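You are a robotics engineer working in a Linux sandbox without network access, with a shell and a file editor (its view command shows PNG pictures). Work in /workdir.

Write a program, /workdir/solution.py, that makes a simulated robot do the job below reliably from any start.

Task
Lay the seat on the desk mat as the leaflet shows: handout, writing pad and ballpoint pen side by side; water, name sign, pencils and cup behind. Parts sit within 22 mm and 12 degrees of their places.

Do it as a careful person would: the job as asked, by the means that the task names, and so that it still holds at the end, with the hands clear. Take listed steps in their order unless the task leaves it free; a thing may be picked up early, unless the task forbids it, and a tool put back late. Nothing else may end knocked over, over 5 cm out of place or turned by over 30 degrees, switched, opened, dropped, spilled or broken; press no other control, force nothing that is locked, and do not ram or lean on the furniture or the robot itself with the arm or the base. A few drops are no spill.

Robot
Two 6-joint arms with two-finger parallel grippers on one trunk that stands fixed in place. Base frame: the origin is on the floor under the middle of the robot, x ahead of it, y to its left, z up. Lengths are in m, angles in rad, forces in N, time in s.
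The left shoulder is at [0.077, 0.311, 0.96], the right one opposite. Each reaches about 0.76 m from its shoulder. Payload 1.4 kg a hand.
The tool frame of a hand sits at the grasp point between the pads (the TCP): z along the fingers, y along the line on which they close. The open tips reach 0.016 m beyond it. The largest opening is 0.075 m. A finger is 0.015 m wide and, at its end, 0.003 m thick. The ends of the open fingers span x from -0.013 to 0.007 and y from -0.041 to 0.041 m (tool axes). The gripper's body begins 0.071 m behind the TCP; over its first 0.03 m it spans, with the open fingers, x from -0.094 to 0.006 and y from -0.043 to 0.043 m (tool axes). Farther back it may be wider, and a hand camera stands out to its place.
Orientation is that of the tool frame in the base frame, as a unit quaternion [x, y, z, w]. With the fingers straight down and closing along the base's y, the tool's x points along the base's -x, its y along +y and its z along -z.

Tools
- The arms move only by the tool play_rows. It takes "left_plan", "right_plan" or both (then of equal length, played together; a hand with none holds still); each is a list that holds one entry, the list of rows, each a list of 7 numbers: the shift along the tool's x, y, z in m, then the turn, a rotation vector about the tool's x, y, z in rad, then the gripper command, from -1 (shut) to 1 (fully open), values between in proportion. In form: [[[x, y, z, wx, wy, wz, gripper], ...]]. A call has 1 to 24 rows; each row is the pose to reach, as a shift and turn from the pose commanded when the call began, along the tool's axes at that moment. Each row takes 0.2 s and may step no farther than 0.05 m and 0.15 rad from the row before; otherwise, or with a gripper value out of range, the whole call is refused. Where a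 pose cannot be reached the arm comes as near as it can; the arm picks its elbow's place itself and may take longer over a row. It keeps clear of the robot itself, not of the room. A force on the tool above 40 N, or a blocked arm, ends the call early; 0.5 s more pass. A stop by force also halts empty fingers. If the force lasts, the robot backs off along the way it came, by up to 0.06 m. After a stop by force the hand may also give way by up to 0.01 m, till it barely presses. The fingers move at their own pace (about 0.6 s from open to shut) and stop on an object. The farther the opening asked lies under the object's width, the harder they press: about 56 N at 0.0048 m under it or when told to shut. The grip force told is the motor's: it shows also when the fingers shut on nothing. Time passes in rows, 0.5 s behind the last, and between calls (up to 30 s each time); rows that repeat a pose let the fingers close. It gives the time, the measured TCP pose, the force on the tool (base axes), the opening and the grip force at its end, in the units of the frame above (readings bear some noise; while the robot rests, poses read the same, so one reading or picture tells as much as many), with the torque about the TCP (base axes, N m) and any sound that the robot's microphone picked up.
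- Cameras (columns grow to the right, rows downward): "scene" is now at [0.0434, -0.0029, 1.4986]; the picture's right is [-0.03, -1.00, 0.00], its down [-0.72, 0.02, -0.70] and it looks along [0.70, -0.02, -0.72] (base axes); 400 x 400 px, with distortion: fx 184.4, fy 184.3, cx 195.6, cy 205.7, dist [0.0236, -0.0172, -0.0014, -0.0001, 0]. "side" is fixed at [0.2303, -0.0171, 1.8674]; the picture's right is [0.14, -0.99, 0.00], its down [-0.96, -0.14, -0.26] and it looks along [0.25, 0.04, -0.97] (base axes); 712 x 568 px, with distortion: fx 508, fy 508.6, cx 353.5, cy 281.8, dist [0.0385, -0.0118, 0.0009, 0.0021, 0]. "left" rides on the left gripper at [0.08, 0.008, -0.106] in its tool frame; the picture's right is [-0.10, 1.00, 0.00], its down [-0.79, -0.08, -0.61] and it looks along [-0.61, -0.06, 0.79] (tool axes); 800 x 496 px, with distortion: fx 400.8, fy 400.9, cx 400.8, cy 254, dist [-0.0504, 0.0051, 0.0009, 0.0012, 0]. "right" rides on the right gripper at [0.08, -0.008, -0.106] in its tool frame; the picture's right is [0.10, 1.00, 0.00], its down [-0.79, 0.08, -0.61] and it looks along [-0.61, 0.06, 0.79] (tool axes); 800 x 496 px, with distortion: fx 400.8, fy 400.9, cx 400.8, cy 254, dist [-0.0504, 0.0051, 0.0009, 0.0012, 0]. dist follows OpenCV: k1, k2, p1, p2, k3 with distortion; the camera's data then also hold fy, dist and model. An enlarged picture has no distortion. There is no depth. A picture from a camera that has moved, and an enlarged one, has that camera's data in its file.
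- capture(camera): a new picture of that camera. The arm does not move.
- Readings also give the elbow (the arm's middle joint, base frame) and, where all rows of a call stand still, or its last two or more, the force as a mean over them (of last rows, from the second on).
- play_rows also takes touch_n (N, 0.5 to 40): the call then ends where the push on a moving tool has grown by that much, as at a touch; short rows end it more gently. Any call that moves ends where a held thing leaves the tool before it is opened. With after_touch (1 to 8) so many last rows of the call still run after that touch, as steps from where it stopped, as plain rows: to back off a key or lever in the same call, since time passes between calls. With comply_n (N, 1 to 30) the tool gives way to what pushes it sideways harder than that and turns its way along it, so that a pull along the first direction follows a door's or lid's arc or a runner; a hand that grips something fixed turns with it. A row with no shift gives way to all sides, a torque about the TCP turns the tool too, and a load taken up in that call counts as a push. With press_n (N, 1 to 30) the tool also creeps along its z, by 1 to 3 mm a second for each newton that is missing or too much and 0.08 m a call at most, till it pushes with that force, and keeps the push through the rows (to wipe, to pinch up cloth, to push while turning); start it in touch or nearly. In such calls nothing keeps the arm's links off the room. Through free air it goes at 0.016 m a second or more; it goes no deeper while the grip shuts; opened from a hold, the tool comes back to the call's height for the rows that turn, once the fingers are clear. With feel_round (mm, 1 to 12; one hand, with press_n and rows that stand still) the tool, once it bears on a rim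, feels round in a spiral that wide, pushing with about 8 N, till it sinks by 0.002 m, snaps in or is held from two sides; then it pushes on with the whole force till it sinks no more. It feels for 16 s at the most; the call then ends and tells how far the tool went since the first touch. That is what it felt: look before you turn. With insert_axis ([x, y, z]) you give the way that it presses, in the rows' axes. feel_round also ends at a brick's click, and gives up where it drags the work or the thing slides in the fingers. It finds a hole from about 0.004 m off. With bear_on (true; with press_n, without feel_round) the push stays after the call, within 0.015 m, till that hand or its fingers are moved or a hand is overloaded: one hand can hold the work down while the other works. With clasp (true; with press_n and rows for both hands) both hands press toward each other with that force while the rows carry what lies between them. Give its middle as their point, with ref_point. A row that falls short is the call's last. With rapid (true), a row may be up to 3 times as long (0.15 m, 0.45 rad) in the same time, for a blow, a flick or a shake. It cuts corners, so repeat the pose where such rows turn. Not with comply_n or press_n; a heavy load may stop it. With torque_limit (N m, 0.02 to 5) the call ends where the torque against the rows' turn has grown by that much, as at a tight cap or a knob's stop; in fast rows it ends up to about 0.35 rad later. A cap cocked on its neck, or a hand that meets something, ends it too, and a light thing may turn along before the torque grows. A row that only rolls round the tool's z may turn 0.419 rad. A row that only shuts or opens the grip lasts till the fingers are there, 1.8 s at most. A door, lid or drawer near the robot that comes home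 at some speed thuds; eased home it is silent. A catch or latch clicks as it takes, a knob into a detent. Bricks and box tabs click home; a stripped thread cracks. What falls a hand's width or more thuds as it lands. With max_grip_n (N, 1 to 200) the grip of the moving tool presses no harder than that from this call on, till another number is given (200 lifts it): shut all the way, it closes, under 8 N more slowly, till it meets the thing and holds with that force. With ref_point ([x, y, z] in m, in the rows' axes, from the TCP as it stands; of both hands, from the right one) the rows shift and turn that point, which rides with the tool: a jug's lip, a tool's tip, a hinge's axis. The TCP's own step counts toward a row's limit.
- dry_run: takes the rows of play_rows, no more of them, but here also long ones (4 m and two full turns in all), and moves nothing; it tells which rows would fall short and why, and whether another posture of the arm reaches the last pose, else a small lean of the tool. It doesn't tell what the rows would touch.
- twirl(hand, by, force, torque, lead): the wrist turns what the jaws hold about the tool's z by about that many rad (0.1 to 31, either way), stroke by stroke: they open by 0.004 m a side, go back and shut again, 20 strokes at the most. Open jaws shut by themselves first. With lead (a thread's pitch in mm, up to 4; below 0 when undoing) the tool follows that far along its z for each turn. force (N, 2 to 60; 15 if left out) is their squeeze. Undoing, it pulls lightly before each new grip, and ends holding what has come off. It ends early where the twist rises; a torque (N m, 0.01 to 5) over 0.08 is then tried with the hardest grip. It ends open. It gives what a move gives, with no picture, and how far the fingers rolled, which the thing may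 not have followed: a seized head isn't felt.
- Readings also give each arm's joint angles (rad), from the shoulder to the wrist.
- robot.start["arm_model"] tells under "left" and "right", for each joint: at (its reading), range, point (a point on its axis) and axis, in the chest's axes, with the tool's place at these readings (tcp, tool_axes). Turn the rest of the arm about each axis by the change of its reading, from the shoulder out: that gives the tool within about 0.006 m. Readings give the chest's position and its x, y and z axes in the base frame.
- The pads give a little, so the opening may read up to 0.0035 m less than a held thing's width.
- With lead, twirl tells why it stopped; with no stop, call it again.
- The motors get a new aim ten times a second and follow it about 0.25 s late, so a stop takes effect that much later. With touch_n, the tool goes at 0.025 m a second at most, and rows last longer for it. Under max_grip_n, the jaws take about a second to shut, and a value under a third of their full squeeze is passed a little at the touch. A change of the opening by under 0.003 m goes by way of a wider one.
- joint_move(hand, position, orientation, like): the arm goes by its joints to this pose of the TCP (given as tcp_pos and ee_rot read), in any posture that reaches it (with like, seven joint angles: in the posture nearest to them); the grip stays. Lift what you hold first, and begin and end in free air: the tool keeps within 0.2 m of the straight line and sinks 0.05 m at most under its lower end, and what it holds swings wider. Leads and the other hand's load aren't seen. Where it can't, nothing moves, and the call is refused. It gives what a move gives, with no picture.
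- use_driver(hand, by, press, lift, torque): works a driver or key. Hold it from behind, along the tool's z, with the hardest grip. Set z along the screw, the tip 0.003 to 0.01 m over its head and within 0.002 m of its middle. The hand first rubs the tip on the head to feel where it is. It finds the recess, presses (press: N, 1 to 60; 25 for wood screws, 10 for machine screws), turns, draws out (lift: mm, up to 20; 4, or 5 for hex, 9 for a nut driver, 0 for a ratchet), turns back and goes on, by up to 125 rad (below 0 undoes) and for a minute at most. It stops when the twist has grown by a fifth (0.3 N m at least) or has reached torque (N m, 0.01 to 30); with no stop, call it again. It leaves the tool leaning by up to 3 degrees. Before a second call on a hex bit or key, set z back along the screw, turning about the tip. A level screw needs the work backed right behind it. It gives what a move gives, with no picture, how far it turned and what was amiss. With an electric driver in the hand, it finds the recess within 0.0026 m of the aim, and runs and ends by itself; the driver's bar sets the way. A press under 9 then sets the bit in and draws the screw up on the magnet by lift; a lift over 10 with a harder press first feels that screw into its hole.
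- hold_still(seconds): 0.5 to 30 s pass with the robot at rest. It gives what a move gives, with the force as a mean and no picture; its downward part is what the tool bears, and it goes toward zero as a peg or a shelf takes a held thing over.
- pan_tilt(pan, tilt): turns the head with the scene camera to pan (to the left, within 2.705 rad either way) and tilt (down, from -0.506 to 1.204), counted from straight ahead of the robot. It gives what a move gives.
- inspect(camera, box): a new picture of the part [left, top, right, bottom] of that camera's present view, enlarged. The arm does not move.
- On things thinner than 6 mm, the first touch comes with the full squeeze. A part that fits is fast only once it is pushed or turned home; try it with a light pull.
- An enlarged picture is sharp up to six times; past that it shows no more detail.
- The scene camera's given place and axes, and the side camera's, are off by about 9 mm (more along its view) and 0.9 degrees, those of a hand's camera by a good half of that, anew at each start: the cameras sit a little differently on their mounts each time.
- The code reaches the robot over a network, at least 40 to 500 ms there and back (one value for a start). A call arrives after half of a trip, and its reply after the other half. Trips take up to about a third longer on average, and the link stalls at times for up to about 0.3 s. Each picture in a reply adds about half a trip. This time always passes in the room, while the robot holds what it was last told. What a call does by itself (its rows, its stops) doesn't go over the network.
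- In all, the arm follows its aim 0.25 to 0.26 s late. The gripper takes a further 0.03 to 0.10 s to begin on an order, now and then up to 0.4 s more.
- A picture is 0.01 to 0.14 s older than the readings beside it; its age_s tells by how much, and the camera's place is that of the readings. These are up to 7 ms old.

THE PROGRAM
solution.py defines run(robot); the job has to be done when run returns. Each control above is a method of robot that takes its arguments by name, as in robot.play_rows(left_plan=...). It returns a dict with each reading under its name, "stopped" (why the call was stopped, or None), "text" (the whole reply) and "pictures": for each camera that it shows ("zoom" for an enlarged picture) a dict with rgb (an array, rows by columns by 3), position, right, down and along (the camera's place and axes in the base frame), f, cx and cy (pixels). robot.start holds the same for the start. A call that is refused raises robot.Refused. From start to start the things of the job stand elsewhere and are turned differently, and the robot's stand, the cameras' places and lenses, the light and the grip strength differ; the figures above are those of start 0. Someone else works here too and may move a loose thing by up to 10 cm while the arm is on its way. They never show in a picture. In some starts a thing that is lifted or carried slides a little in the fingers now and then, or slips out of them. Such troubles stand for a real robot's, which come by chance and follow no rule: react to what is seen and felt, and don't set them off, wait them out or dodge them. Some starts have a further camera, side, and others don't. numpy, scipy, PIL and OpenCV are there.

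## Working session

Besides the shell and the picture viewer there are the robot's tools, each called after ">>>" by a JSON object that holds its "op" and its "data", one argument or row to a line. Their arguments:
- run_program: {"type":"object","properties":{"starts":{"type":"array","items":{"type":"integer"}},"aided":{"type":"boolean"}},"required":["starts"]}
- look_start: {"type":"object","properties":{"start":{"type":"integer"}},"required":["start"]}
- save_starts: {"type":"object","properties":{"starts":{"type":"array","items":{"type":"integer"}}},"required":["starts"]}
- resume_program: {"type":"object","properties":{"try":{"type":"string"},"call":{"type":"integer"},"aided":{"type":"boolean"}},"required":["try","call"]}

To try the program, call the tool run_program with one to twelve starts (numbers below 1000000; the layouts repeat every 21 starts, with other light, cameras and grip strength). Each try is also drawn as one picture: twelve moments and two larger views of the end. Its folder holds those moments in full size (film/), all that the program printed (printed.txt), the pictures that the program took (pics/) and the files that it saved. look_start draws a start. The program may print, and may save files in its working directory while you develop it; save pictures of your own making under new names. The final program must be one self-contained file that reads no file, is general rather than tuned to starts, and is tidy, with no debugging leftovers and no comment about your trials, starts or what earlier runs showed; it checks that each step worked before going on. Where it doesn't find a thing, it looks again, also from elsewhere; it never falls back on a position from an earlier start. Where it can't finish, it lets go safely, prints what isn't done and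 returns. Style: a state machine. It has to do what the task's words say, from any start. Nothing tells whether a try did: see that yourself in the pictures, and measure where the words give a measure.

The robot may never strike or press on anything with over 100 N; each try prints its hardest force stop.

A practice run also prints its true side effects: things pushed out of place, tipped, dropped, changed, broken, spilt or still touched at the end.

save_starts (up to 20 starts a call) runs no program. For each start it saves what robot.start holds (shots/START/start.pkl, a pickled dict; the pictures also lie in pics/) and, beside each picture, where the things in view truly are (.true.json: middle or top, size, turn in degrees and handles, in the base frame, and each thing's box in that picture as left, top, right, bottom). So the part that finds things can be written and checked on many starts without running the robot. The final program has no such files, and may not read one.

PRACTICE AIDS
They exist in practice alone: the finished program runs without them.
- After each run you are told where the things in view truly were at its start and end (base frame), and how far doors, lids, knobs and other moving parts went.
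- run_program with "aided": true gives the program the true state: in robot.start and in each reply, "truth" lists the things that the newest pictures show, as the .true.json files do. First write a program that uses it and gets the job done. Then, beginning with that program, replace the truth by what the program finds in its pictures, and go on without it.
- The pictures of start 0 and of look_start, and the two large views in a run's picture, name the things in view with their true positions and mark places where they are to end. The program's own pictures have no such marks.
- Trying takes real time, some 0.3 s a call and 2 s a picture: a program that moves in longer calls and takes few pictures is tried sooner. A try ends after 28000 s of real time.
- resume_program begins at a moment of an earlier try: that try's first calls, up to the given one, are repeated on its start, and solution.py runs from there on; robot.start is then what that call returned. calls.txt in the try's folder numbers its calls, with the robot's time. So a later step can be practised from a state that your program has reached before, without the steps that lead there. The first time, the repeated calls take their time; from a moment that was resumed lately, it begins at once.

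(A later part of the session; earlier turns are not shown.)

```bash
cd /workdir && cat src/80_job.py
```

```text
# ---------------------------------------------------------------- the job

HEAD_POSES = [(0.0, 1.05), (0.12, 0.95), (-0.12, 1.15)]
SEARCH_POINTS = grid([-0.08, 0.12], [-0.55, -0.3, 0.0, 0.3], [0.0])
MOST_ATTEMPTS, MOST_SETBACKS = 9, 25
SLIDE = np.array([0.012, 0, 0.012, 0, 0.2, 0])      # how far a thing may have slid in the fingers


class State(Enum):
    SET_UP = auto()
    CALIBRATE = auto()
    LOOK = auto()
    SEARCH = auto()
    CHOOSE = auto()
    PICK = auto()
    CARRY = auto()
    SET_DOWN = auto()
    LAY = auto()
    INSERT = auto()
    HAND_OVER = auto()
    PUSH = auto()
    WITHDRAW = auto()
    RECOVER = auto()
    REDIRECT = auto()
    GIVE_UP = auto()
    DONE = auto()


def tour(postures, start, count):
    """So many postures that differ as much as can be, each followed by the nearest."""
    chosen = [0][:len(postures)]
    while 0 < len(chosen) < count:
        chosen.append(norm(postures[:, None] - postures[chosen]).min(1).argmax())
    while chosen:
        start = postures[chosen.pop(np.abs(postures[chosen] - start).max(1).argmin())]
        yield start


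class Job:
    """The state machine: each state is a method that returns the next one."""

    def __init__(self, robot):
        self.arms = [Arm(robot, name) for name in ("left", "right")]
        self.eyes, self.world = Eyes(robot, self.arms), World()
        self.planner = self.step = None
        self.doubted = False    # the last approach was broken off, so the next one rests on a second look
        self.unseen, self.wanted, self.held, self.calibrated = [], [], [], []

    def run(self):
        state, setbacks = State.SET_UP, 0
        while state is not State.DONE:
            try:
                state = getattr(self, state.name.lower())()
            except Setback as setback:
                print(f"{state.name}: {setback}")
                setbacks += 1
                if state in (State.SET_UP, State.GIVE_UP):
                    state = State.DONE
                else:
                    state = State.RECOVER if setbacks < MOST_SETBACKS else State.GIVE_UP
        undone = [part.name for part in self.world.parts if not self.is_laid(part)]
        print(f"Not done: {', '.join(undone)}." if undone else "The seat is laid.")

    # ---- what the states share

    def is_laid(self, part, limits=WELL):
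        if part.pose is None or part in self.unseen or any(move.thing is part for move in self.held):
            return False
        return part.berth in part.seats if part.seats else part.berth is None and part.is_within(*limits)

    def is_ready(self, part):
        """Whether the job can go on past this part. The foot may stand roughly until the plate is in it."""
        if part.shape is FOOT and part.set_down:
            return self.is_laid(part, SQUARELY if self.world.riders(part) else ROUGHLY)
        return self.is_laid(part, WELL if part.set_down or part.is_sheet else SQUARELY)

    def to_do(self):
        parts = []
        for part in self.world.parts:
            has_host = all(seat.host in parts or self.is_ready(seat.host) for seat in part.seats)
            if has_host and part.attempts < MOST_ATTEMPTS and not self.is_ready(part):
                parts.append(part)
        return parts

    def other(self, arm):
        return self.arms[arm is self.arms[0]]

    def free_arms(self):
        return [arm for arm in self.arms if all(move.arm is not arm for move in self.held)]

    def travel(self, arm, goal):
        """Take the arm, with what it holds, to these joint angles."""
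        balls, carried = hand_balls(max(arm.opening, arm.gap)), []
        for move in (move for move in self.held if move.arm is arm):
            carried.append(move.thing)
            balls = np.vstack([balls, np.insert(carry(inv(move.hold), move.thing.shape.cloud), 3, 0, axis=1)])
        if np.abs(goal - arm.aim).max() > 0.02:
            route = self.planner.route(arm, goal, balls, self.planner.obstacles(arm, *carried), bool(carried))
            arm.follow(route, 0.7 if carried else 1)
        shift, angle = apart(arm.tool, arm.tool_at(arm.aim))
        if not carried and (shift > 5 * MM or angle > 1.5 * DEG):
            arm.anchor()

    def sight(self, thing, view):
        """Fit the thing in a view whose camera may be some millimetres off."""
        frame = pose(thing.middle, view.camera[:3, :3])
        return fit_shape(thing.shape, thing.pose, [view], self.world.solids(thing), frame,
                         (0.012, 0.012, 0, 0, 0, 0), np.repeat([0.4 * MM, 0.006], 3))

    def approach(self, arm, thing, hover):
        """Go near the thing, see that it is still there, and return by how much the hand finds it shifted."""
        self.travel(arm, arm.solve(hover))
        fit = self.sight(thing, self.eyes.hand_view(arm))
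        shift = carry(fit.pose, thing.shape.middle) - thing.middle
        is_there = fit.edges > 0.6 and fit.colour > 0.3
        self.doubted = not (is_there or self.doubted or thing.berth or fit.seen < 0.15)
        if self.doubted:
            raise Setback(f"the {thing.name} is no longer where it was")
        return shift * is_there

    def fit_held(self, move, views, search, sigma):
        """Find the held thing in the views, and from that how it sits in the fingers. Tell how well it was seen."""
        thing, tool = move.thing, move.arm.tool
        thing.pose = tool @ inv(move.hold)
        others = self.world.solids(thing)
        best = fit_shape(thing.shape, thing.pose, views, others, tool, np.zeros(6), sigma)
        for swing in (0, -0.35, 0.35, -0.7, 0.7):
            fit = fit_shape(thing.shape, tool @ turn("y", swing) @ inv(move.hold), views, others, tool, search, sigma)
            if fit.quality > max(best.quality + 0.08, SURE if swing else 0):
                best = fit
            if best.quality > FOUND:
                break
        if best.quality > GLIMPSED:
            turned_by = apart(thing.pose, best.pose)[1]
            thing.pose, move.hold = best.pose, inv(best.pose) @ tool
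            if turned_by > 11 * DEG:
                raise Setback(f"the {thing.name} has turned in the fingers")
        return best.quality

    def line_up(self, move, posts):
        """See the held thing together with its host from all sides, and return by how much it was misjudged."""
        arm, watcher, host = move.arm, self.other(move.arm), move.end.berth.host
        expected = move.thing.pose = arm.tool @ inv(move.hold)
        views = [self.eyes.hand_view(arm), self.eyes.scene_view(carry(move.end.pose, move.thing.shape.cloud))]
        for q in posts:
            watcher.opening = 0.0
            self.travel(watcher, q)
            views.append(self.eyes.hand_view(watcher, expected[:3, 3]))
        fits = [self.sight(host, view) for view in views]
        for view, fit in zip(views, fits):
            view.camera = host.pose @ inv(fit.pose) @ view.camera
        views = [view for view, fit in zip(views, fits) if fit.quality > GLIMPSED and fit.seen > 0.25]
        if not views:
            raise Setback(f"the {host.name} is no longer where it was")
        quality = self.fit_held(move, views, SLIDE + [0, 4 * MM, 0, 0, 0, 0], np.repeat([2 * MM, 0.02], 3))
        if quality < FOUND and move.thing.shape is PENCIL:
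            raise Setback(f"the {move.thing.name} is not to be seen over the {host.name}")
        return apart(expected, move.thing.pose)[0]

    def enter(self, move):
        """Feel the held thing into the berth's mouth and let it down. Tell whether it went in."""
        arm = move.arm
        for _ in range(3):
            arm.move(move.over_mouth(3 * MM), pace=0.1)
            arm.move(move.over_mouth(-7 * MM), pace=0.04)
            if arm.lag < BEARING:
                arm.move(move.over_mouth(2.5 * MM - move.end.berth.depth), pace=0.06)
                if arm.lag < 1.5 * BEARING:
                    return True
        return False

    def let_go(self, move, opening=0):
        move.arm.open(max(move.release, move.arm.gap + 5 * MM, opening))
        self.held.remove(move)
        move.arm.move(hovering(move.arm.tool), slack=0.03)

    def leave(self, move, T):
        """Note that the thing is left at this pose."""
        move.thing.pose, move.thing.berth, move.thing.set_down = T, move.end.berth, move.end.kind is Kind.PLACE

    # ---- the states

    def set_up(self):
        for arm in self.arms:
            arm.follow([REST])
            arm.anchor()
        if not any(self.eyes.find_mat(pan, tilt) for pan, tilt in HEAD_POSES):
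            raise Setback("the desk mat is not in sight")
        self.planner = Planner(self.world, self.arms, self.eyes.stand)
        self.unseen = self.world.survey(self.eyes.scene_view())
        return State.CALIBRATE

    def calibrate(self):
        arm = self.arms[len(self.calibrated)]
        calibration = self.eyes.calibrations[arm]
        arm.open(WIDEST)
        fingertips = self.eyes.capture(arm.name)
        postures, _ = self.planner.viewpoints(arm, np.zeros(3), (0.3, 0.48), 0.19, 10 * DEG)
        for q in tour(postures, arm.q, 9):
            arm.opening = 0.0
            self.travel(arm, q)
            arm.rest()
            calibration.sight_mat(self.eyes.capture(arm.name), self.world.solids())
            if calibration.sightings and not calibration.sight_fingertips(fingertips):
                arm.open(WIDEST, rows=5)
                fingertips = self.eyes.capture(arm.name)
        if not calibration.is_sound():
            raise Setback(f"the {arm.name} hand's pictures of the mat do not agree")
        self.calibrated.append(arm)
        return State.WITHDRAW

    def look(self):
        self.unseen = self.world.survey(self.eyes.scene_view(), [move.thing for move in self.held])
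        return State.REDIRECT if self.held else State.CHOOSE

    def search(self):
        """Look for the wanted things with the hands' cameras: where they were, then all over the table."""
        for thing in self.wanted:
            thing.attempts += 1
        for point in [thing.middle for thing in self.wanted if thing.pose is not None] + list(SEARCH_POINTS):
            arm = min(self.arms, key=lambda arm: norm(arm.foot[:3, 3] - point))
            postures, eyes = self.planner.viewpoints(arm, point, (0.25, 0.4), 0.17, 15 * DEG)
            if len(postures):
                self.travel(self.other(arm), REST)
                arm.opening = 0.0
                self.travel(arm, postures[np.argmax(unit(eyes[:12] - point)[:, 2])])
                view = self.eyes.hand_view(arm)
                self.unseen = [thing for thing in self.unseen if self.world.find(thing, view) <= FOUND]
            if not set(self.wanted) & set(self.unseen):
                break
        for thing in set(self.wanted) & set(self.unseen):
            thing.attempts += MOST_ATTEMPTS // 2
        for arm in self.arms:
            self.travel(arm, REST)
        return State.CHOOSE

    def choose(self):
        to_do = self.to_do()
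        if not to_do:
            return State.DONE
        self.wanted = [thing for thing in self.unseen if thing is to_do[0] or (thing.pose is None and not thing.attempts)]
        if self.wanted:
            return State.SEARCH
        self.step = self.planner.next_step(to_do)
        if not self.step or self.step.thing.attempts > MOST_ATTEMPTS:
            to_do[0].attempts += MOST_ATTEMPTS // 2
            return State.LOOK
        self.step.thing.attempts += 1
        return State.PUSH if isinstance(self.step, Push) else State.PICK

    def pick(self):
        move = self.step
        arm, thing = move.arm, move.thing
        arm.opening = move.grips.opening
        tool = thing.pose @ move.hold
        shift = self.approach(arm, thing, hovering(tool))
        if move.grips.is_thin:      # the picture tells well only where it is between the jaws
            shift = shift @ tool[:3, 1] * tool[:3, 1]
        tool = pose(shift) @ tool
        is_there = arm.reaches(hovering(tool, 0.04), hovering(tool, 0.018)) and arm.reaches(tool)
        self.held.append(move)
        if is_there:
            arm.shut(thing.squeeze, thing.least_gap)
        if not move.is_gripped():
            self.let_go(move, move.grips.opening)
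            raise Setback(f"the fingers missed the {thing.name}")
        for giver in self.held[:-1]:
            self.let_go(giver)
            self.travel(giver.arm, REST)
        thing.berth = None
        arm.move(raised(tool, move.start.lift), pace=0.25)
        return State.CARRY

    def carry(self):
        move = self.step
        arm, thing = move.arm, move.thing
        lift = 0 if move.end.kind is Kind.AIR else move.end.lift
        self.travel(arm, arm.solve(raised(move.end.pose @ move.hold, lift)))
        if not arm.is_holding:
            raise Setback(f"the {thing.name} has left the fingers")
        if move.end.berth:
            return State.INSERT
        if thing.is_sheet or thing.shape is PLATE:
            view = self.eyes.scene_view(carry(arm.tool @ inv(move.hold), thing.shape.cloud))
        else:
            view = self.eyes.hand_view(arm)
        self.fit_held(move, [view], SLIDE, (2 * MM, 0.3 * MM, 2 * MM, 0.005, 0.05, 0.005))
        if move.end.kind is Kind.AIR:
            return State.HAND_OVER
        return State.LAY if thing.is_sheet else State.SET_DOWN

    def set_down(self):
        move = self.step
        tool = move.end.pose @ move.hold
        move.arm.move(raised(tool, 10 * MM))
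        move.arm.move(raised(tool, -0.5 * MM), pace=0.08)
        self.leave(move, self.world.rested(move.thing, move.end.pose))
        self.let_go(move)
        return State.WITHDRAW

    def lay(self):
        move = self.step
        arm, tool = move.arm, move.end.pose @ move.hold
        arm.move(raised(tool, 8 * MM))
        arm.move(raised(tool, -MM), pace=0.1)
        arm.open(WIDEST, rows=8)
        self.held.remove(move)
        self.leave(move, tipped_up(move.end.pose, -LAY_ANGLE))
        for T in shedding(move.end.pose, tool):
            arm.move(T, pace=0.2)
        arm.move(raised(arm.tool, 0.04))
        return State.WITHDRAW

    def insert(self):
        move = self.step
        move.arm.move(move.over_mouth(12 * MM), pace=0.2)
        posts = [] if move.thing.shape is PLATE else self.planner.watching_posts(self.other(move.arm), move.thing, move.end.berth)
        for _ in range(5):
            if self.line_up(move, posts) < 4 * MM and self.enter(move):
                self.leave(move, move.end.pose)
                self.let_go(move)
                return State.WITHDRAW
            move.arm.move(move.over_mouth(6 * MM), pace=0.1)
            posts.reverse()
        raise Setback(f"the {move.thing.name} does not go into the {move.end.berth.host.name}")

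    def hand_over(self):
        giver = self.step
        self.step = self.planner.plan(giver.thing, [], keep_clear=giver.keep_clear, hands=[(self.other(giver.arm), giver.grips)])
        if not self.step:
            raise Setback(f"the other hand cannot take the {giver.thing.name}")
        return State.PICK

    def push(self):
        push = self.step
        arm, thing = push.arm, push.thing
        arm.opening = push.opening
        shift = self.approach(arm, thing, raised(push.start, 0.04))
        if thing.is_sheet:
            tips = carry(push.start, FINGERTIPS)
            shift = (arm.feel_floor(raised(push.start, np.max(self.world.heights(tips) - tips[:, 2]))) - MM) * UP
        start, end = pose(shift) @ np.array([push.start, push.end])
        if shift[2] > 12 * MM or not arm.reaches(raised(start, 0 if thing.is_sheet else 0.03), start):
            raise Setback(f"the fingers came down on something beside the {thing.name}")
        arm.move(end, pace=0.08)
        shift = (end - start)[:3, 3]
        back = pose(-8 * MM * unit(shift))
        arm.move(back @ end, hovering(back @ end), pace=0.25)
        for part in (thing, *self.world.riders(thing)):
            part.pose = pose(0.4 * shift) @ part.pose
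        return State.WITHDRAW

    def withdraw(self):
        for arm in self.free_arms():
            self.travel(arm, REST)
        return State.LOOK if len(self.calibrated) == len(self.arms) else State.CALIBRATE

    def recover(self):
        """Find out what is still held, and lift the hands clear of whatever may have fallen."""
        for arm in self.arms:
            arm.rest()
        for move in self.held:
            move.thing.pose, move.thing.berth = self.world.rested(move.thing, move.arm.tool @ inv(move.hold)), None
        self.held = [move for move in self.held if move.arm.is_holding]
        for giver in self.held[:-1]:
            self.let_go(giver)
        for arm in self.arms:
            if arm.tool[2, 3] < 0.16:
                arm.move(raised(arm.tool, 0.05), pace=0.25, slack=0.05)
            arm.anchor()
        for move in self.held:
            move.thing.pose = move.arm.tool @ inv(move.hold)
        return State.WITHDRAW

    def redirect(self):
        """Choose anew where the held thing goes: aside, if its host has been moved."""
        move = self.held[0]
        thing = move.thing
        thing.attempts += 1
        astray = [seat.host for seat in thing.seats if not seat.host.is_within(*(ROUGHLY if thing.shape is PLATE else WELL))]
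        keep_clear = [*move.keep_clear, *(solid for host in astray for solid in host.solids(host.place))]
        as_held = replace(move.grips, tools=move.hold[None], costs=np.zeros(1))
        self.step = self.planner.plan(thing, [], keep_clear=keep_clear, hands=[(move.arm, as_held)], in_hand=True)
        if not self.step or thing.attempts > MOST_ATTEMPTS:
            return State.GIVE_UP
        self.held = [self.step]
        return State.CARRY

    def give_up(self):
        """Let down what is held till it nearly touches, let go of it, and take the arms away."""
        for move in list(self.held):
            arm, drops = move.arm, np.arange(0, 0.3, 3 * MM)
            balls = np.vstack([hand_balls(move.release), np.insert(carry(inv(move.hold), move.thing.shape.cloud), 3, 0, axis=1)])
            gaps = clearance(carry(raised(arm.tool, -drops), balls[:, :3]), balls[:, 3], self.planner.obstacles(arm, move.thing))
            arm.move(raised(arm.tool, -drops[np.argmax(gaps < 3 * MM)]), pace=0.2)
            self.unseen.append(move.thing)
            self.let_go(move)
        self.withdraw()
        return State.DONE


def run(robot):
    Job(robot).run()
```

```bash
cd /workdir && cat src/70_planner.py | head -300
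```

```text
# ---------------------------------------------------------------- planning

TABLE = box((-215, 700), (-1200, 440), (-60, 0))
# The arms keep out of the room behind the mat, where the leaflet leans, off the rest of the table, and beyond its end.
KEEP_OUT = [Solid(np.array([(x, y, z) for y in (-130, 340) for x, z in ((208, 0), (290, 300), (600, 0), (600, 300))]) * MM),
            box((330, 700), (-1200, -130), (0, 130)), box((60, 700), (-1200, -660), (0, 30)),
            box((20, 600), (490, 900), (-300, 230))]
ROBOT_BODY = [box((-200, 145), (-400, 400), (700, 895)), box((-60, 78), (-58, 58), (895, 1600))]
FINGER_COUNT = 2 * len(FINGER_BALLS)
LAY_ANGLE, SHED_ANGLE = 25 * DEG, 42 * DEG
MOVE_COST, BLOCKER_COST = 4.0, 7.0
FLOOR_TOP, IN_THE_WAY = 10.5 * MM, 2 * MM
SQUARELY, WELL, ROUGHLY = (10 * MM, 5 * DEG), (19 * MM, 9.5 * DEG), (42 * MM, 29 * DEG)


class Kind(Enum):
    HERE = auto()
    PLACE = auto()
    ASIDE = auto()
    AIR = auto()


@dataclass(eq=False)
class Stop:
    """A pose at which a thing may be taken or let go."""
    kind: Kind
    pose: np.ndarray
    cost: float = 0.0
    berth: Berth = None
    giver: Arm = None       # the arm that brings the thing, where the other one takes it over

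    @property
    def lift(self):
        return 0.02 + (self.berth.depth if self.berth else 0.01)


@dataclass(eq=False)
class Move:
    """One arm takes a thing from start to end; hold is the tool's pose in the thing's frame."""
    thing: Thing
    arm: Arm
    grips: Grips
    hold: np.ndarray
    start: Stop
    end: Stop
    blockers: list
    keep_clear: tuple = ()

    @property
    def release(self):
        return min(self.grips.width[1] + 7 * MM, WIDEST)

    def is_gripped(self):
        return self.grips.width[0] < self.arm.gap < self.grips.width[1] and self.arm.is_holding

    def over_mouth(self, height):
        """The tool's pose when the thing's lower end is this high over the mouth of the berth that it is to go into."""
        return self.end.pose @ pose((self.end.berth.depth + height) * UP) @ self.hold

    def room_needed(self):
        return (self.thing.solids(self.end.pose) + self.thing.solids(self.thing.final_pose)
                + hand_room(self.start.pose @ self.hold, self.end.pose @ self.hold))


@dataclass(eq=False)
class Push:
    """One arm shifts a thing with its fingertips; start and end are poses of the tool."""
    thing: Thing
    arm: Arm
    opening: float
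    start: np.ndarray
    end: np.ndarray
    blockers: list

    def room_needed(self):
        return self.thing.solids() + self.thing.solids(self.thing.final_pose) + hand_room(self.start, self.end)


def hand_room(*tools):
    return [solid.at(hovering(tool, distance)) for tool in tools for distance in (0, 0.05) for solid in hand_solids(WIDEST)]


def leaning(T, pivot, angle):
    """The pose turned about its own x, through a pivot in its own frame."""
    return T @ pose(pivot) @ turn("x", angle) @ pose(-np.asarray(pivot))


def hovering(tools, distance=0.05):
    return pose(distance * unit(0.6 * UP - tools[..., :3, 2])) @ tools


def tipped_up(sheet_pose, angle):
    """A flat sheet's pose once its right edge is lifted."""
    return leaning(sheet_pose, (0, HANDOUT.corners[:, 1].max(), 0), -angle)


def shedding(sheet_pose, tools):
    """The poses in which the open hand lowers a tipped-up sheet's edge on one finger and draws that finger out."""
    flat = tipped_up(sheet_pose, -LAY_ANGLE)
    steep = turn("x", LAY_ANGLE - SHED_ANGLE) @ inv(flat) @ tools
    tip = carry(steep, FINGER_BALLS[:2, :3] * [1, -1, 1] - [0, WIDEST / 2, 0])
    shift = np.stack([np.zeros(tip.shape[:-2]), HANDOUT.corners[:, 1].min() - tip[..., 1].max(-1),
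                      6 * MM - tip[..., 2].min(-1)], -1)
    return [flat @ pose(shift + [0, under, 0]) @ steep for under in (10 * MM, -14 * MM)]


def reach_cost(q):
    room = joint_room(q)
    return np.where(room > 0.03, 20 * np.maximum(0.33 - room, 0) ** 2 + 0.1 * norm(q[..., 4:] - REST[4:]), np.inf)


def closeness_cost(gap, wanted=0.014):
    return np.where(gap > 0.5 * MM, 2.5 * np.maximum(1 - gap / wanted, 0) ** 2, np.inf)


def gaps_to(things, arm, tools, opening):
    """For each pose of the tool, how near the arm comes to each of the things."""
    centres, radii = arm.balls(arm.solve_roughly(tools), hand_balls(opening))
    return np.array([clearance(centres, radii, thing.solids()) for thing in things]).reshape(-1, len(tools)).T


def blocking_cost(gaps):
    return np.where(gaps < IN_THE_WAY, BLOCKER_COST, closeness_cost(gaps)).sum(1)


class Planner:
    """Chooses grips, stops and routes that the arms can reach without touching anything."""

    def __init__(self, world, arms, stand):
        self.world, self.arms, self.stand = world, arms, stand
        self.room = [TABLE, *MAT.solids, *KEEP_OUT, *(solid.at(stand) for solid in ROBOT_BODY)]
        self.random = np.random.default_rng(0)

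    def obstacles(self, arm, *without):
        return self.room + self.world.solids(*without) + [s for a in self.arms if a is not arm for s in a.solids()]

    def pose_costs(self, arm, tools, opening, solids):
        """What it costs to have the tool at each pose; fingers may come as near to the floor as they like."""
        q = arm.solve_roughly(tools)
        cost = reach_cost(q)
        live = np.isfinite(cost)
        centres, radii = arm.balls(q[live], hand_balls(opening))
        is_finger = np.zeros(len(radii))
        is_finger[-FINGER_COUNT - len(PALM_BALLS):-len(PALM_BALLS)] = 1
        floors = [solid for solid in solids if solid.high[2] < FLOOR_TOP]
        if live.any():
            gap = np.minimum(clearance(centres, radii, [solid for solid in solids if solid not in floors]),
                             clearance(centres, radii - 0.02 * is_finger, floors))
            cost[live] += closeness_cost(np.where(clearance(centres, radii, floors) > -0.8 * MM, gap, 0))
        return cost

    # ---- where a thing may go

    def berth_stops(self, kind, thing, berths):
        """The plate may lean in its slot, which lets the hand reach farther."""
        leans = (0, -3, 3, -6, 6) if thing.shape is PLATE else (0,)
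        return [Stop(kind, leaning(berth.pose, berth.depth * UP, lean * DEG), (lean / 3) ** 2, berth)
                for berth in self.world.vacant(berths, thing) for lean in leans]

    def places(self, thing):
        if thing.seats:
            return self.berth_stops(Kind.PLACE, thing, thing.seats)
        if thing.shape is FOOT:
            return self.foot_places(thing)
        offsets = grid([0, -5, -9, -13], [0, -5, 5], [0] if thing.is_round or thing.is_sheet else [0, -4, 4])
        poses = [pose(thing.place[:3, 3]) @ at(x, y, 0, yaw) @ pose(rotation=thing.place[:3, :3]) for x, y, yaw in offsets]
        return [Stop(Kind.PLACE, tipped_up(T, LAY_ANGLE) if thing.is_sheet else T, norm(offset / [7, 7, 3]) ** 2)
                for T, offset in zip(poses, offsets)]

    def foot_places(self, foot):
        """Where the plate can be put in. That may ask for a foot set short and turned, to be pushed square afterwards.

        A foot that is let down on its near edge can be set farther than a level one.
        """
        plate = next(part for part in self.world.parts if part.seats and part.seats[0].host is foot)
        offsets = [(x, yaw) for x in (0, -4, -8, -12, -16, -24, -32) for yaw in range(-16, 17, 2) if abs(yaw) <= 3 - x / 2]
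        offsets += itertools.product((-6, -16), (-24, -19, -14, 14, 19, 24))
        stops = [Stop(Kind.PLACE, at(x, 0, 0) @ foot.place @ turn("z", yaw * DEG),
                      (x / 9) ** 2 + (yaw / 5) ** 2 if x > -20 and abs(yaw) < 11 else 15 + abs(yaw) / 8) for x, yaw in offsets]
        margin = 7 if foot.set_down else 4
        if plate.berth in plate.stock:
            seat = leaning(plate.seats[0].local, plate.seats[0].depth * UP, -4 * DEG)
            way = [Stop(Kind.HERE, plate.pose), *self.meeting_points(plate),
                   *(Stop(Kind.PLACE, at(margin, 0, 0) @ stop.pose @ seat) for stop in stops)]
            search = WaySearch(self, plate, way, list(itertools.product(self.arms, plate.grips)), [])
            for index in range(1, len(way) - len(stops)):
                search.check(index)
            arrival = np.min([layer[0] for layer in search.layers()], 0)[-len(stops):]
            stops = [replace(stop, cost=stop.cost + min(cost, 60)) for stop, cost in zip(stops, arrival)]
        return [replace(stop, pose=leaning(stop.pose, (0, FOOT.corners[:, 1].max(), 0), -lean * DEG), cost=stop.cost + lean / 12)
                for stop in stops for lean in (0, 7, 13, 18)]

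    def meeting_points(self, thing):
        """Where the plate, which cannot be set down on its way, may pass from one hand to the other."""
        points = grid([0.36, 0.43], [-0.04, 0.04], [0], [70, 90, 110]) if thing.shape is PLATE else []
        poses = [pose(carry(self.stand, point[:3]) * [1, 1, 0] + 0.15 * UP) @ turn("z", point[3] * DEG) for point in points]
        return [Stop(Kind.AIR, T, 2.0 * (T[0, 3] < TABLE.low[0] + 0.08), giver=arm) for T in poses for arm in self.arms]

    def free_spots(self, thing, earlier, keep_clear):
        """Level spots on which the thing is out of the way, if it can be also of the parts to be laid before it."""
        if thing.is_sheet or thing.shape is PLATE:
            return []
        board = self.world.supports[0]
        points = [grid(np.arange(-0.135, 0.14, 0.027), np.arange(-0.18, 0.19, 0.03), [0]), self.world.bare_spots]
        if board.pose is not None:
            points.append(carry(board.pose, grid(np.arange(-0.12, 0.13, 0.02), [-0.03, -0.015, 0, 0.02], [0])))
        poses = []
        for attitude in thing.attitudes[:1 if thing.pose[2, 2] > 0.5 else None]:
            yaws = np.zeros(1) if attitude is UPRIGHT and thing.is_round else ANY_TURN[:len(thing.yaws)]
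            poses.append((pose(np.vstack(points))[:, None] @ turn("z", yaws) @ thing.standing(attitude)).reshape(-1, 4, 4))
        poses = np.vstack(poses)
        poses = poses[self.random.permutation(len(poses))[:4000]]
        cloud = carry(poses, thing.shape.cloud)
        heights = self.world.heights(cloud + 7 * MM * unit(cloud - cloud.mean(1, keepdims=True)))
        gap = clearance(cloud, 0, [solid for solid in self.world.solids(thing) if solid.high[2] > FLOOR_TOP], 0.06)
        cost = closeness_cost(gap - 0.014, 0.046) + 0.3 * self.random.random(len(poses))
        cost += 12 * cloud[..., 2].max(1) * (heights[:, 0] > 0) + (heights[:, 0] > 6 * MM) + 20 * (thing.shape is PENCIL)
        for part in earlier:
            cost += 5 * np.clip(1.3 - clearance(cloud, 0, part.solids(part.final_pose), 0.04) / 0.03, 0, 1)
        usable = (np.ptp(heights, axis=1) < MM) & (clearance(cloud, 0, keep_clear) > 0.02) & np.isfinite(cost)
        usable &= (norm((poses[:, :2, 3] - thing.final_pose[:2, 3])) > 0.045) & (cloud[..., 0].min(1) > TABLE.low[0] + 0.045)
        order = np.argsort(np.where(usable, cost, np.inf))[:usable.sum()]
        order = np.r_[order[:150], order[150::len(order) // 400 + 1]]
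        return [Stop(Kind.ASIDE, raised(poses[k], heights[k, 0]), cost[k]) for k in order]

    # ---- what to do next

    def plan(self, thing, loose, earlier=(), keep_clear=(), hands=None, in_hand=False):
        """The first move on the best way to the thing's place, or None. With keep_clear, that move sets it aside."""
        stops = [Stop(Kind.HERE, thing.pose, berth=thing.berth)] + ([] if keep_clear and thing.seats else self.places(thing))
        hands = hands or list(itertools.product(self.arms, thing.grips))
        if not keep_clear:
            cost, move = WaySearch(self, thing, stops, hands, loose, in_hand).best()
            if move and cost - BLOCKER_COST * len(move.blockers) - min(stop.cost for stop in stops[1:]) < 2.4 * MOVE_COST:
                return move
        stops += self.meeting_points(thing) + self.free_spots(thing, earlier, keep_clear)
        if thing.seats and thing.berth not in thing.stock:
            stops += self.berth_stops(Kind.ASIDE, thing, thing.stock)
        move = WaySearch(self, thing, stops, hands, loose, in_hand, bool(keep_clear)).best()[1]
        return move and replace(move, keep_clear=keep_clear)

    def ease(self, thing, loose):
        """The cost of the best grip on the thing where it is, once the loose things are out of the way."""
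        search = WaySearch(self, thing, [Stop(Kind.HERE, thing.pose)], list(itertools.product(self.arms, thing.grips)), loose)
        search.check(0)
        return np.min(search.table[0] - BLOCKER_COST * search.checked[0][1].sum(1))

    def shut_in(self, move, loose):
        """The loose things that a hand can take now, but hardly once the move is made."""
        thing = move.thing
        if isinstance(move, Push) or move.end.kind is Kind.ASIDE or thing.is_sheet:
            return []
        others = [other for other in loose if other is not thing]
        near = [other for other in others if norm(other.middle - thing.final_pose[:3, 3]) < 0.25]
        before = [self.ease(other, others) for other in near]
        thing.pose = thing.final_pose
        after = [self.ease(other, others) for other in near]
        thing.pose = move.start.pose
        return [other for other, now, then in zip(near, before, after) if then > max(now + 1.5, 2.5)]

    def under_sheets(self, to_do, loose):
        """The loose things that stand where the sheets are still to go."""
        places = [solid for part in to_do if part.is_sheet for solid in part.solids(part.place)]
        return [other for other in loose if clearance(carry(other.pose, other.shape.edge), 4 * MM, places) < 0]

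    def next_step(self, to_do):
        """The next Move or Push toward laying the first of the parts. It may be one that gets another out of the way."""
        thing, keep_clear, parts = to_do[0], [], self.world.parts
        loose = [part for part in to_do if part.pose is not None and not part.berth and not part.is_sheet]
        while True:
            step, room = None, thing.solids() + thing.solids(thing.final_pose)
            loose = [part for part in loose if part is not thing]
            blockers = self.under_sheets(to_do, loose) if thing.is_sheet else self.world.riders(thing)
            if thing.shape is FOOT and blockers and thing.is_within(*ROUGHLY):
                step = self.squaring_push(thing, loose)
                if not step and thing.is_within(*WELL):
                    return None
            elif not blockers:
                earlier = [part for part in parts[:parts.index(thing)] if part in to_do]
                step = self.plan(thing, loose, earlier, keep_clear) or self.way_round(thing, loose)
                if not step:
                    return None
            if step:
                blockers, room = step.blockers or self.shut_in(step, loose), step.room_needed()
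            if not blockers or (step and step.thing is not thing):
                return step
            thing, keep_clear = blockers[0], keep_clear + room

    def way_round(self, thing, loose):
        """What may help a thing for which there is no move: pushing it, or setting the plate's foot anew."""
        if thing.is_sheet and not thing.berth:
            return self.sliding_push(thing, loose)
        if np.isinf(self.ease(thing, loose)):
            return self.turning_push(thing, loose)
        if thing.shape is PLATE and thing.berth in thing.stock:
            return self.next_step([thing.seats[0].host, thing, *loose])
        return None

    def best_push(self, thing, loose, opening, choices):
        """The cheapest of the pushes (start, end, cost) that an arm can make, or None."""
```

```bash
cd /workdir && cat src/70_planner.py | tail -n +301
```

```text
        if not choices:
            return None
        starts, ends, costs = map(np.array, zip(*choices))
        stations = [raised(starts, 0.04), starts, (starts + ends) / 2, ends]
        table, blocked = [], []
        for arm in self.arms:
            before, after = self.obstacles(arm, *loose), self.obstacles(arm, thing, *self.world.riders(thing), *loose)
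            cost = [self.pose_costs(arm, tools, opening, solids) for tools, solids in zip(stations, (before, before, after, after))]
            gaps = np.min([gaps_to(loose, arm, tools, opening) for tools in stations], 0)
            table.append(costs + np.max(cost, 0) + blocking_cost(gaps))
            blocked.append(gaps < IN_THE_WAY)
        side, k = np.unravel_index(np.argmin(table), np.shape(table))
        if np.isinf(table[side][k]):
            return None
        return Push(thing, self.arms[side], opening, starts[k], ends[k], list(itertools.compress(loose, blocked[side][k])))

    def squaring_push(self, foot, loose):
        """Both open fingertips push the foot, with the plate in it, forward and square."""
        slack = 0.045 * abs(np.tan(yaw_of(foot.pose) - yaw_of(foot.place)))
        face = foot.pose[:3, 3] * [1, 1, 0] - [FOOT.corners[:, 1].max(), 0, 0]
        way = max(foot.place[0, 3] - foot.pose[0, 3], 1.5 * slack)
        if foot.pose[0, 3] + way > foot.place[0, 3] + 8 * MM:
            return None
        choices = []
        for low, tilt, short in itertools.product((3, 5.5, 8), range(38, 57, 2), (0, 3, 6)):
            tool = pose(face) @ grip(-7, MAT_TOP + low, 0, tilt)
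            choices.append((pose((-slack - 7 * MM, 0, 0)) @ tool, pose((way - short * MM, 0, 0)) @ tool, low / 4 + short / 3))
        return self.best_push(foot, loose, WIDEST, choices)

    def turning_push(self, thing, loose):
        """Shut fingers sweep round the near end of a long thing that lies too far and too crosswise for any grip."""
        if thing.shape not in (FOOT, BLOCK, PEN, PENCIL) or thing.berth:
            return None
        size = np.ptp(thing.shape.corners, axis=0)
        corners = carry(thing.pose, thing.shape.corners)
        choices = []
        for half_turn, skew in itertools.product(HALF_TURNS, np.r_[-60:-15:5, 20:65:5] * DEG):
            side, frame = np.sign(skew), turn("z", yaw_of(thing.pose, size.argmax()) + half_turn + skew)
            corner = corners[np.argmax(side * corners @ frame[:3, 1])] * [1, 1, 0]
            chord = carry(frame @ turn("z", -skew / 2), (0, -side * (0.012 + 0.6 * size.max() * abs(skew)), 0))
            floor = self.world.heights(corner + np.outer([-0.3, 0, 0.5, 1], chord)).max()
            for lean, tilt in itertools.product((0, 8, 16), range(20, 61, 4)):
                start = (pose(corner + floor * UP) @ frame @ at(0, 10 * side, 0)
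                         @ leaning(np.eye(4), size.min() * UP, side * lean * DEG) @ grip(2, 1.5 + size.min() / MM / 6, 0, tilt))
                choices.append((start, pose(chord) @ start, 4 * abs(abs(skew) - 35 * DEG) + lean / 16))
        return self.best_push(thing, loose, 0.0, choices)

    def sliding_push(self, sheet, loose):
        """Shut fingers on its edge slide a sheet that lies flat, and so cannot be taken, toward its place."""
        count, step, half = 1500, 5 * MM, sheet.shape.corners.max(0) * [1, 1, 0]
        sides = turn("z", self.random.integers(4, size=count) * np.pi / 2)
        inward, along = sides[:, :3, 0], sides[:, :3, 1]
        contacts = half * (along * self.random.uniform(-0.8, 0.8, (count, 1)) - inward)
        ways = (sheet.pose @ sides @ turn("z", self.random.uniform(-0.6, 0.6, count)))[:, :3, 0]
        T, holds, poses, misses = np.tile(sheet.pose, (count, 1, 1)), True, [], []
        for _ in range(24):
            levers, normals = (np.einsum("nij,nj->ni", T[:, :3, :3], vectors) for vectors in (contacts, inward))
            spins = np.cross(levers, ways) / (0.29 * half @ half + norm(levers)[:, None] ** 2)
            drifts = ways - np.cross(spins, levers)
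            holds &= np.sum(unit(drifts) * normals, 1) > np.cos(0.4)
            T = pose(step * drifts) @ T @ turn("z", step * spins[:, 2])
            poses.append(T)
            misses.append(np.where(holds, norm(carry(T, sheet.shape.corners) - carry(sheet.place, sheet.shape.corners)).mean(1), np.inf))
        others = [solid for solid in self.world.solids(sheet) + KEEP_OUT if clearance(carry(sheet.pose, sheet.shape.edge), 0, [solid]) > 0]
        choices = []
        for k in np.argsort(np.min(misses, 0))[np.r_[:30, 30:400:10]]:
            steps, contact = np.argmin(np.array(misses)[:, k]), carry(sheet.pose, contacts[k]) * [1, 1, 0]
            path = contact + np.outer(np.linspace(-12 * MM, (steps + 0.5) * step, 8), ways[k])
            floors = self.world.heights(path, sheet)
            low = max(floors.max(), self.world.heights(sheet.middle[None], sheet)[0]) / MM + 3 * (floors.max() > floors[0])
            if clearance(carry(poses[steps][k], sheet.shape.edge), 0, others) > 0:
                for heading, tilt in itertools.product(range(-90, 91, 30), (0, 20, 40)):
                    tool = grip(0, low, heading, tilt)
                    choices.append((pose(path[0]) @ tool, pose(path[-1]) @ tool,
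                                    misses[steps][k] / 0.008 + np.ptp(floors) / 0.002 + tilt / 40))
        return self.best_push(sheet, loose, 0.0, choices)

    # ---- how an arm gets there

    def route(self, arm, goal, in_hand, solids, laden):
        """Joint angles to pass through, the last being the goal. A laden hand keeps low, level and over the table."""
        def gaps(q):
            return clearance(*arm.balls(q, in_hand), solids)

        def free(q):
            from_ends = norm((q[:, None] - ends) * JOINT_LEVERS)
            return gaps(q) >= np.minimum(margin, (end_gaps - 2 * MM + 0.08 * from_ends).min(1))

        ends = np.array([arm.q, goal])
        end_gaps, end_tools = gaps(ends), arm.tool_at(ends)
        above = arm.solve_roughly(raised(end_tools, np.c_[[0.03, 0.07, 0.12, 0.18]])).reshape(-1, 6)
        for margin, count in ((0.022, 80), (0.012, 160)):
            shares = np.clip(self.random.uniform(-0.3, 1.3, (count, 1)), 0, 1)
            noise = self.random.normal([0, -0.4, 0.1, 0, 0, 0], 0.3, (count, 6)) * self.random.uniform(0.2, 1.6, (count, 1))
            places = between(*end_tools, shares[:, 0])[:, :3, 3] + noise[:, [0, 3, 1]] * [0.25, 0.15, -0.15]
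            turns = between(*end_tools, shares[:, 0] ** self.random.random(count))[:, :3, :3]
            nodes = np.vstack([above, REST, arm.q + shares * (goal - arm.q) + noise, arm.solve_roughly(pose(places, turns))])
            nodes = np.clip(nodes, JOINT_LOW + 0.05, JOINT_HIGH - 0.05)
            nodes = np.vstack([ends, nodes[free(nodes) & (arm.tool_at(nodes)[:, 0, 3] > (TABLE.low[0] + 0.06 if laden else -1))]])
            tools = arm.tool_at(nodes)
            care = 0.5 + laden * (3 * tools[:, 2, 3] + 3 * norm(tools[:, 2, :3] - tools[1, 2, :3]) ** 2)
            lengths = norm((nodes[:, None] - nodes) * JOINT_LEVERS) + 0.03
            costs, checked = lengths * (care[:, None] + care), np.zeros(lengths.shape, bool)
            for _ in range(1000):
                before, way = dijkstra(costs, indices=0, return_predecessors=True)[1], [1]
                if before[1] < 0:
                    break
                while way[0]:
                    way.insert(0, before[way[0]])
                for a, b in zip(way, way[1:]):
                    if not checked[a, b] and not free(np.linspace(nodes[a], nodes[b], int(lengths[a, b] / 0.008))).all():
                        costs[a, b] = costs[b, a] = np.inf
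                        costs[[a, b]] += 0.02
                        break
                    checked[a, b] = True
                else:
                    return nodes[way[1:]]
        raise Setback(f"no clear way for the {arm.name} arm")

    def viewpoints(self, arm, target, distances, lowest, off_centre):
        """Joint angles in free air from which the hand's camera looks at the target, and the camera's places."""
        count = 4000
        tools = (pose(target) @ turn("z", self.random.uniform(-2.2, 2.2, count))
                 @ turn("y", np.pi - self.random.uniform(0.1, 1.15, count))
                 @ pose(-np.outer(self.random.uniform(*distances, count), UP)) @ turn("z", self.random.uniform(-0.8, 0.8, count))
                 @ turn("y", np.arccos(arm.mount[2, 2]) - off_centre) @ pose(-arm.mount[:3, 3]))
        q = arm.solve_roughly(tools)
        q = q[(joint_room(q) > 0.12) & (q[:, 1] > -0.6)]
        centres, radii = arm.balls(q, hand_balls(WIDEST))
        q = q[(clearance(centres, radii, self.obstacles(arm), 0.05) > 0.04) & ((centres[..., 2] - radii).min(1) > lowest)]
        return q, carry(arm.tool_at(q), arm.mount[:3, 3])

    def watching_posts(self, arm, thing, berth):
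        """Two postures, as far round from each other as can be, from which the arm sees the thing go into the berth."""
        mouth = carry(berth.pose, berth.depth * UP)
        q, eyes = self.viewpoints(arm, mouth, (0.2, 0.45), 0.03, 19 * DEG)
        points = mouth + grid([-0.008, 0.008], [-0.008, 0, 0.008], [0.002, 0.04])
        solids = [solid.at(np.eye(4), 3 * MM) for solid in self.obstacles(arm, thing, berth.host)]
        hidden = np.mean([np.any([solid.hides(eyes, point) for solid in solids], 0) for point in points], 0)
        sight = eyes - mouth
        bearing = np.arctan2(sight[:, 1], -sight[:, 0])
        cost = 5 * hidden + norm(sight) + 2 * np.abs(unit(sight)[:, 2] - 0.6)
        return [q[np.argmin(cost + side * bearing)] for side in (-1, 1) if len(q)]


class WaySearch:
    """The cheapest chain of up to three moves from the first stop to a place.

    Each stop is at first judged by reach alone; it is checked for collisions once a best chain passes through it.
    """

    def __init__(self, planner, thing, stops, hands, loose, in_hand=False, aside=False):
        self.planner, self.thing, self.stops, self.hands, self.in_hand, self.aside = planner, thing, stops, hands, in_hand, aside
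        self.loose = [other for other in loose if other is not thing]
        self.spins = turn("z", np.array(thing.spins))[:, None]
        self.columns = [(arm, grips, k) for arm, grips in hands for k in range(len(grips.costs))]
        self.is_place = np.array([stop.kind is Kind.PLACE for stop in stops])
        gives = np.array([[stop.giver is arm for arm, _, _ in self.columns] for stop in stops])
        in_air = np.array([[stop.kind is Kind.AIR] for stop in stops])
        self.cannot_take, self.cannot_bring = np.where([gives, in_air & ~gives], np.inf, 0)
        self.checked = {}
        poses = np.array([stop.pose for stop in stops])
        self.table = np.hstack([self.reach(arm, grips, poses) for arm, grips in hands])
        if in_hand:
            self.table[0], self.checked[0] = 0, (np.zeros(1, int), np.zeros((1, len(self.loose)), bool))

    def level_jaws(self, poses, holds):
        """Round things are taken with the jaws about level."""
        slant = np.abs(np.tensordot(poses[..., 2, :3], holds[..., :3, 1], (-1, -1)))
        return slant < (0.22 if self.thing.is_round else 2)

    def reach(self, arm, grips, poses):
        holds = self.spins @ grips.tools
        cost = np.full((len(poses), *holds.shape[:2]), np.inf)
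        stop, spin, k = np.nonzero(self.level_jaws(poses, holds))
        cost[stop, spin, k] = reach_cost(arm.solve_roughly(poses[stop] @ holds[spin, k]))
        return cost.min(1)

    def stations(self, stop, grips, tools):
        """The poses and openings through which the hand goes at a stop."""
        lifted = raised(tools, stop.lift), grips.width[1]
        if stop.kind is Kind.PLACE and self.thing.is_sheet:
            return [lifted] + [(T, WIDEST) for T in (tools, *shedding(stop.pose, tools))]
        opening = min(grips.width[1] + 7 * MM, WIDEST) if stop.kind is Kind.PLACE else grips.opening
        return [lifted] + [(hovering(tools, distance), opening) for distance in (0, 0.02, 0.05)]

    def judge(self, stop, arm, grips):
        """The cost of each spin and grip at the stop, and the loose things that would have to go first."""
        planner, holds = self.planner, self.spins @ grips.tools
        tools = stop.pose @ holds
        live = self.level_jaws(stop.pose, holds) & np.isfinite(reach_cost(arm.solve_roughly(tools)))
        live &= clearance(carry(holds, PALM_BALLS[:, :3]), PALM_BALLS[:, 3], self.thing.shape.solids) > 0
        costs, blocked = np.full(live.shape, np.inf), np.zeros((*live.shape, len(self.loose)), bool)
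        if not live.any():
            return costs, blocked
        fixed = planner.obstacles(arm, self.thing, *self.loose)
        cost, gaps = 0, np.full((live.sum(), len(self.loose)), 0.03)
        for station, opening in self.stations(stop, grips, tools[live]):
            cost = np.maximum(cost, planner.pose_costs(arm, station, opening, fixed))
            gaps = np.minimum(gaps, gaps_to(self.loose, arm, station, opening))
            if stop.kind is Kind.AIR:
                centres, radii = arm.balls(arm.solve_roughly(station), hand_balls(opening))
                own_side = (arm.side * carry(inv(stop.pose), centres)[..., 0] - radii).min(1)
                cost = np.where(own_side > 2 * MM, cost, np.inf)
        if stop.kind is Kind.PLACE:
            flat = tipped_up(stop.pose, -LAY_ANGLE) if self.thing.is_sheet else stop.pose
            outline = carry(flat, np.vstack([self.thing.shape.edge, self.thing.shape.spot]))
            for other in planner.world.parts:
                if other in self.loose:
                    gap = gaps[:, self.loose.index(other)]
                    np.minimum(gap, clearance(outline, 4 * MM, other.solids()), out=gap)
                elif other is not self.thing and not stop.berth:
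                    cost = cost + closeness_cost(clearance(outline, MM, other.solids()), 0.008)
        if stop.berth and stop.kind is not Kind.HERE:
            eyes = carry(raised(tools[live], stop.berth.depth), arm.mount[:3, 3])
            for solid in planner.world.solids(self.thing, stop.berth.host):
                cost = cost + 2 * solid.at(np.eye(4), 6 * MM).hides(eyes, carry(stop.pose, (stop.berth.depth + 0.01) * UP))
        blocked[live], costs[live] = gaps < IN_THE_WAY, cost + blocking_cost(gaps)
        return costs, blocked

    def check(self, index):
        costs, blocked = (np.concatenate(parts, 1) for parts in zip(*(self.judge(self.stops[index], *hand) for hand in self.hands)))
        spins, columns = costs.argmin(0), np.arange(costs.shape[1])
        self.table[index], self.checked[index] = costs[spins, columns], (spins, blocked[spins, columns])

    def layers(self):
        """For one, two and three moves: the cost of getting to each stop, the last grip, and where it was taken."""
        grip_costs = np.concatenate([grips.costs for _, grips in self.hands]) + MOVE_COST
        stop_costs = np.array([stop.cost for stop in self.stops])
        so_far, layers = np.where(np.arange(len(self.stops)) == 0, 0, np.inf), []
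        for moves in range(1 if self.in_hand else 2 if self.thing.shape is PLATE else 3):
            taking = so_far[:, None] + self.table + self.cannot_take
            leaving = taking.min(0) + grip_costs + self.table + self.cannot_bring
            arrival = np.where(self.is_place & self.aside & (moves == 0), np.inf, leaving.min(1) + stop_costs)
            arrival[0] = np.inf
            layers.append((arrival, leaving.argmin(1), taking.argmin(0)))
            so_far = np.where(self.is_place, np.inf, arrival)
        return layers

    def best(self):
        """The cost of the best chain and its first move."""
        ends = {Kind.PLACE: 0, Kind.ASIDE: 100 if self.aside or self.in_hand else np.inf, Kind.AIR: 120 if self.in_hand else np.inf}
        unfinished = np.array([ends.get(stop.kind, np.inf) for stop in self.stops])
        while True:
            layers = self.layers()
            totals = np.array([layer[0] + unfinished for layer in layers])
            if not np.isfinite(totals.min()):
                return np.inf, None
            last, index = np.unravel_index(totals.argmin(), totals.shape)
            way = [index]
            for _, columns, starts in layers[last::-1]:
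                column = columns[way[0]]
                way.insert(0, starts[column])
            unchecked = [index for index in way if index not in self.checked]
            if not unchecked:
                return totals.min(), self.first_move(way[1], column)
            for index in unchecked:
                self.check(index)

    def first_move(self, index, column):
        arm, grips, k = self.columns[column]
        (taken, in_way), (left, on_spot) = ((self.spins[self.checked[i][0][column], 0], self.checked[i][1][column])
                                            for i in (0, index))
        end = replace(self.stops[index], pose=self.stops[index].pose @ left @ inv(taken))
        return Move(self.thing, arm, grips, taken @ grips.tools[k], self.stops[0], end,
                    list(itertools.compress(self.loose, in_way | on_spot)))
```

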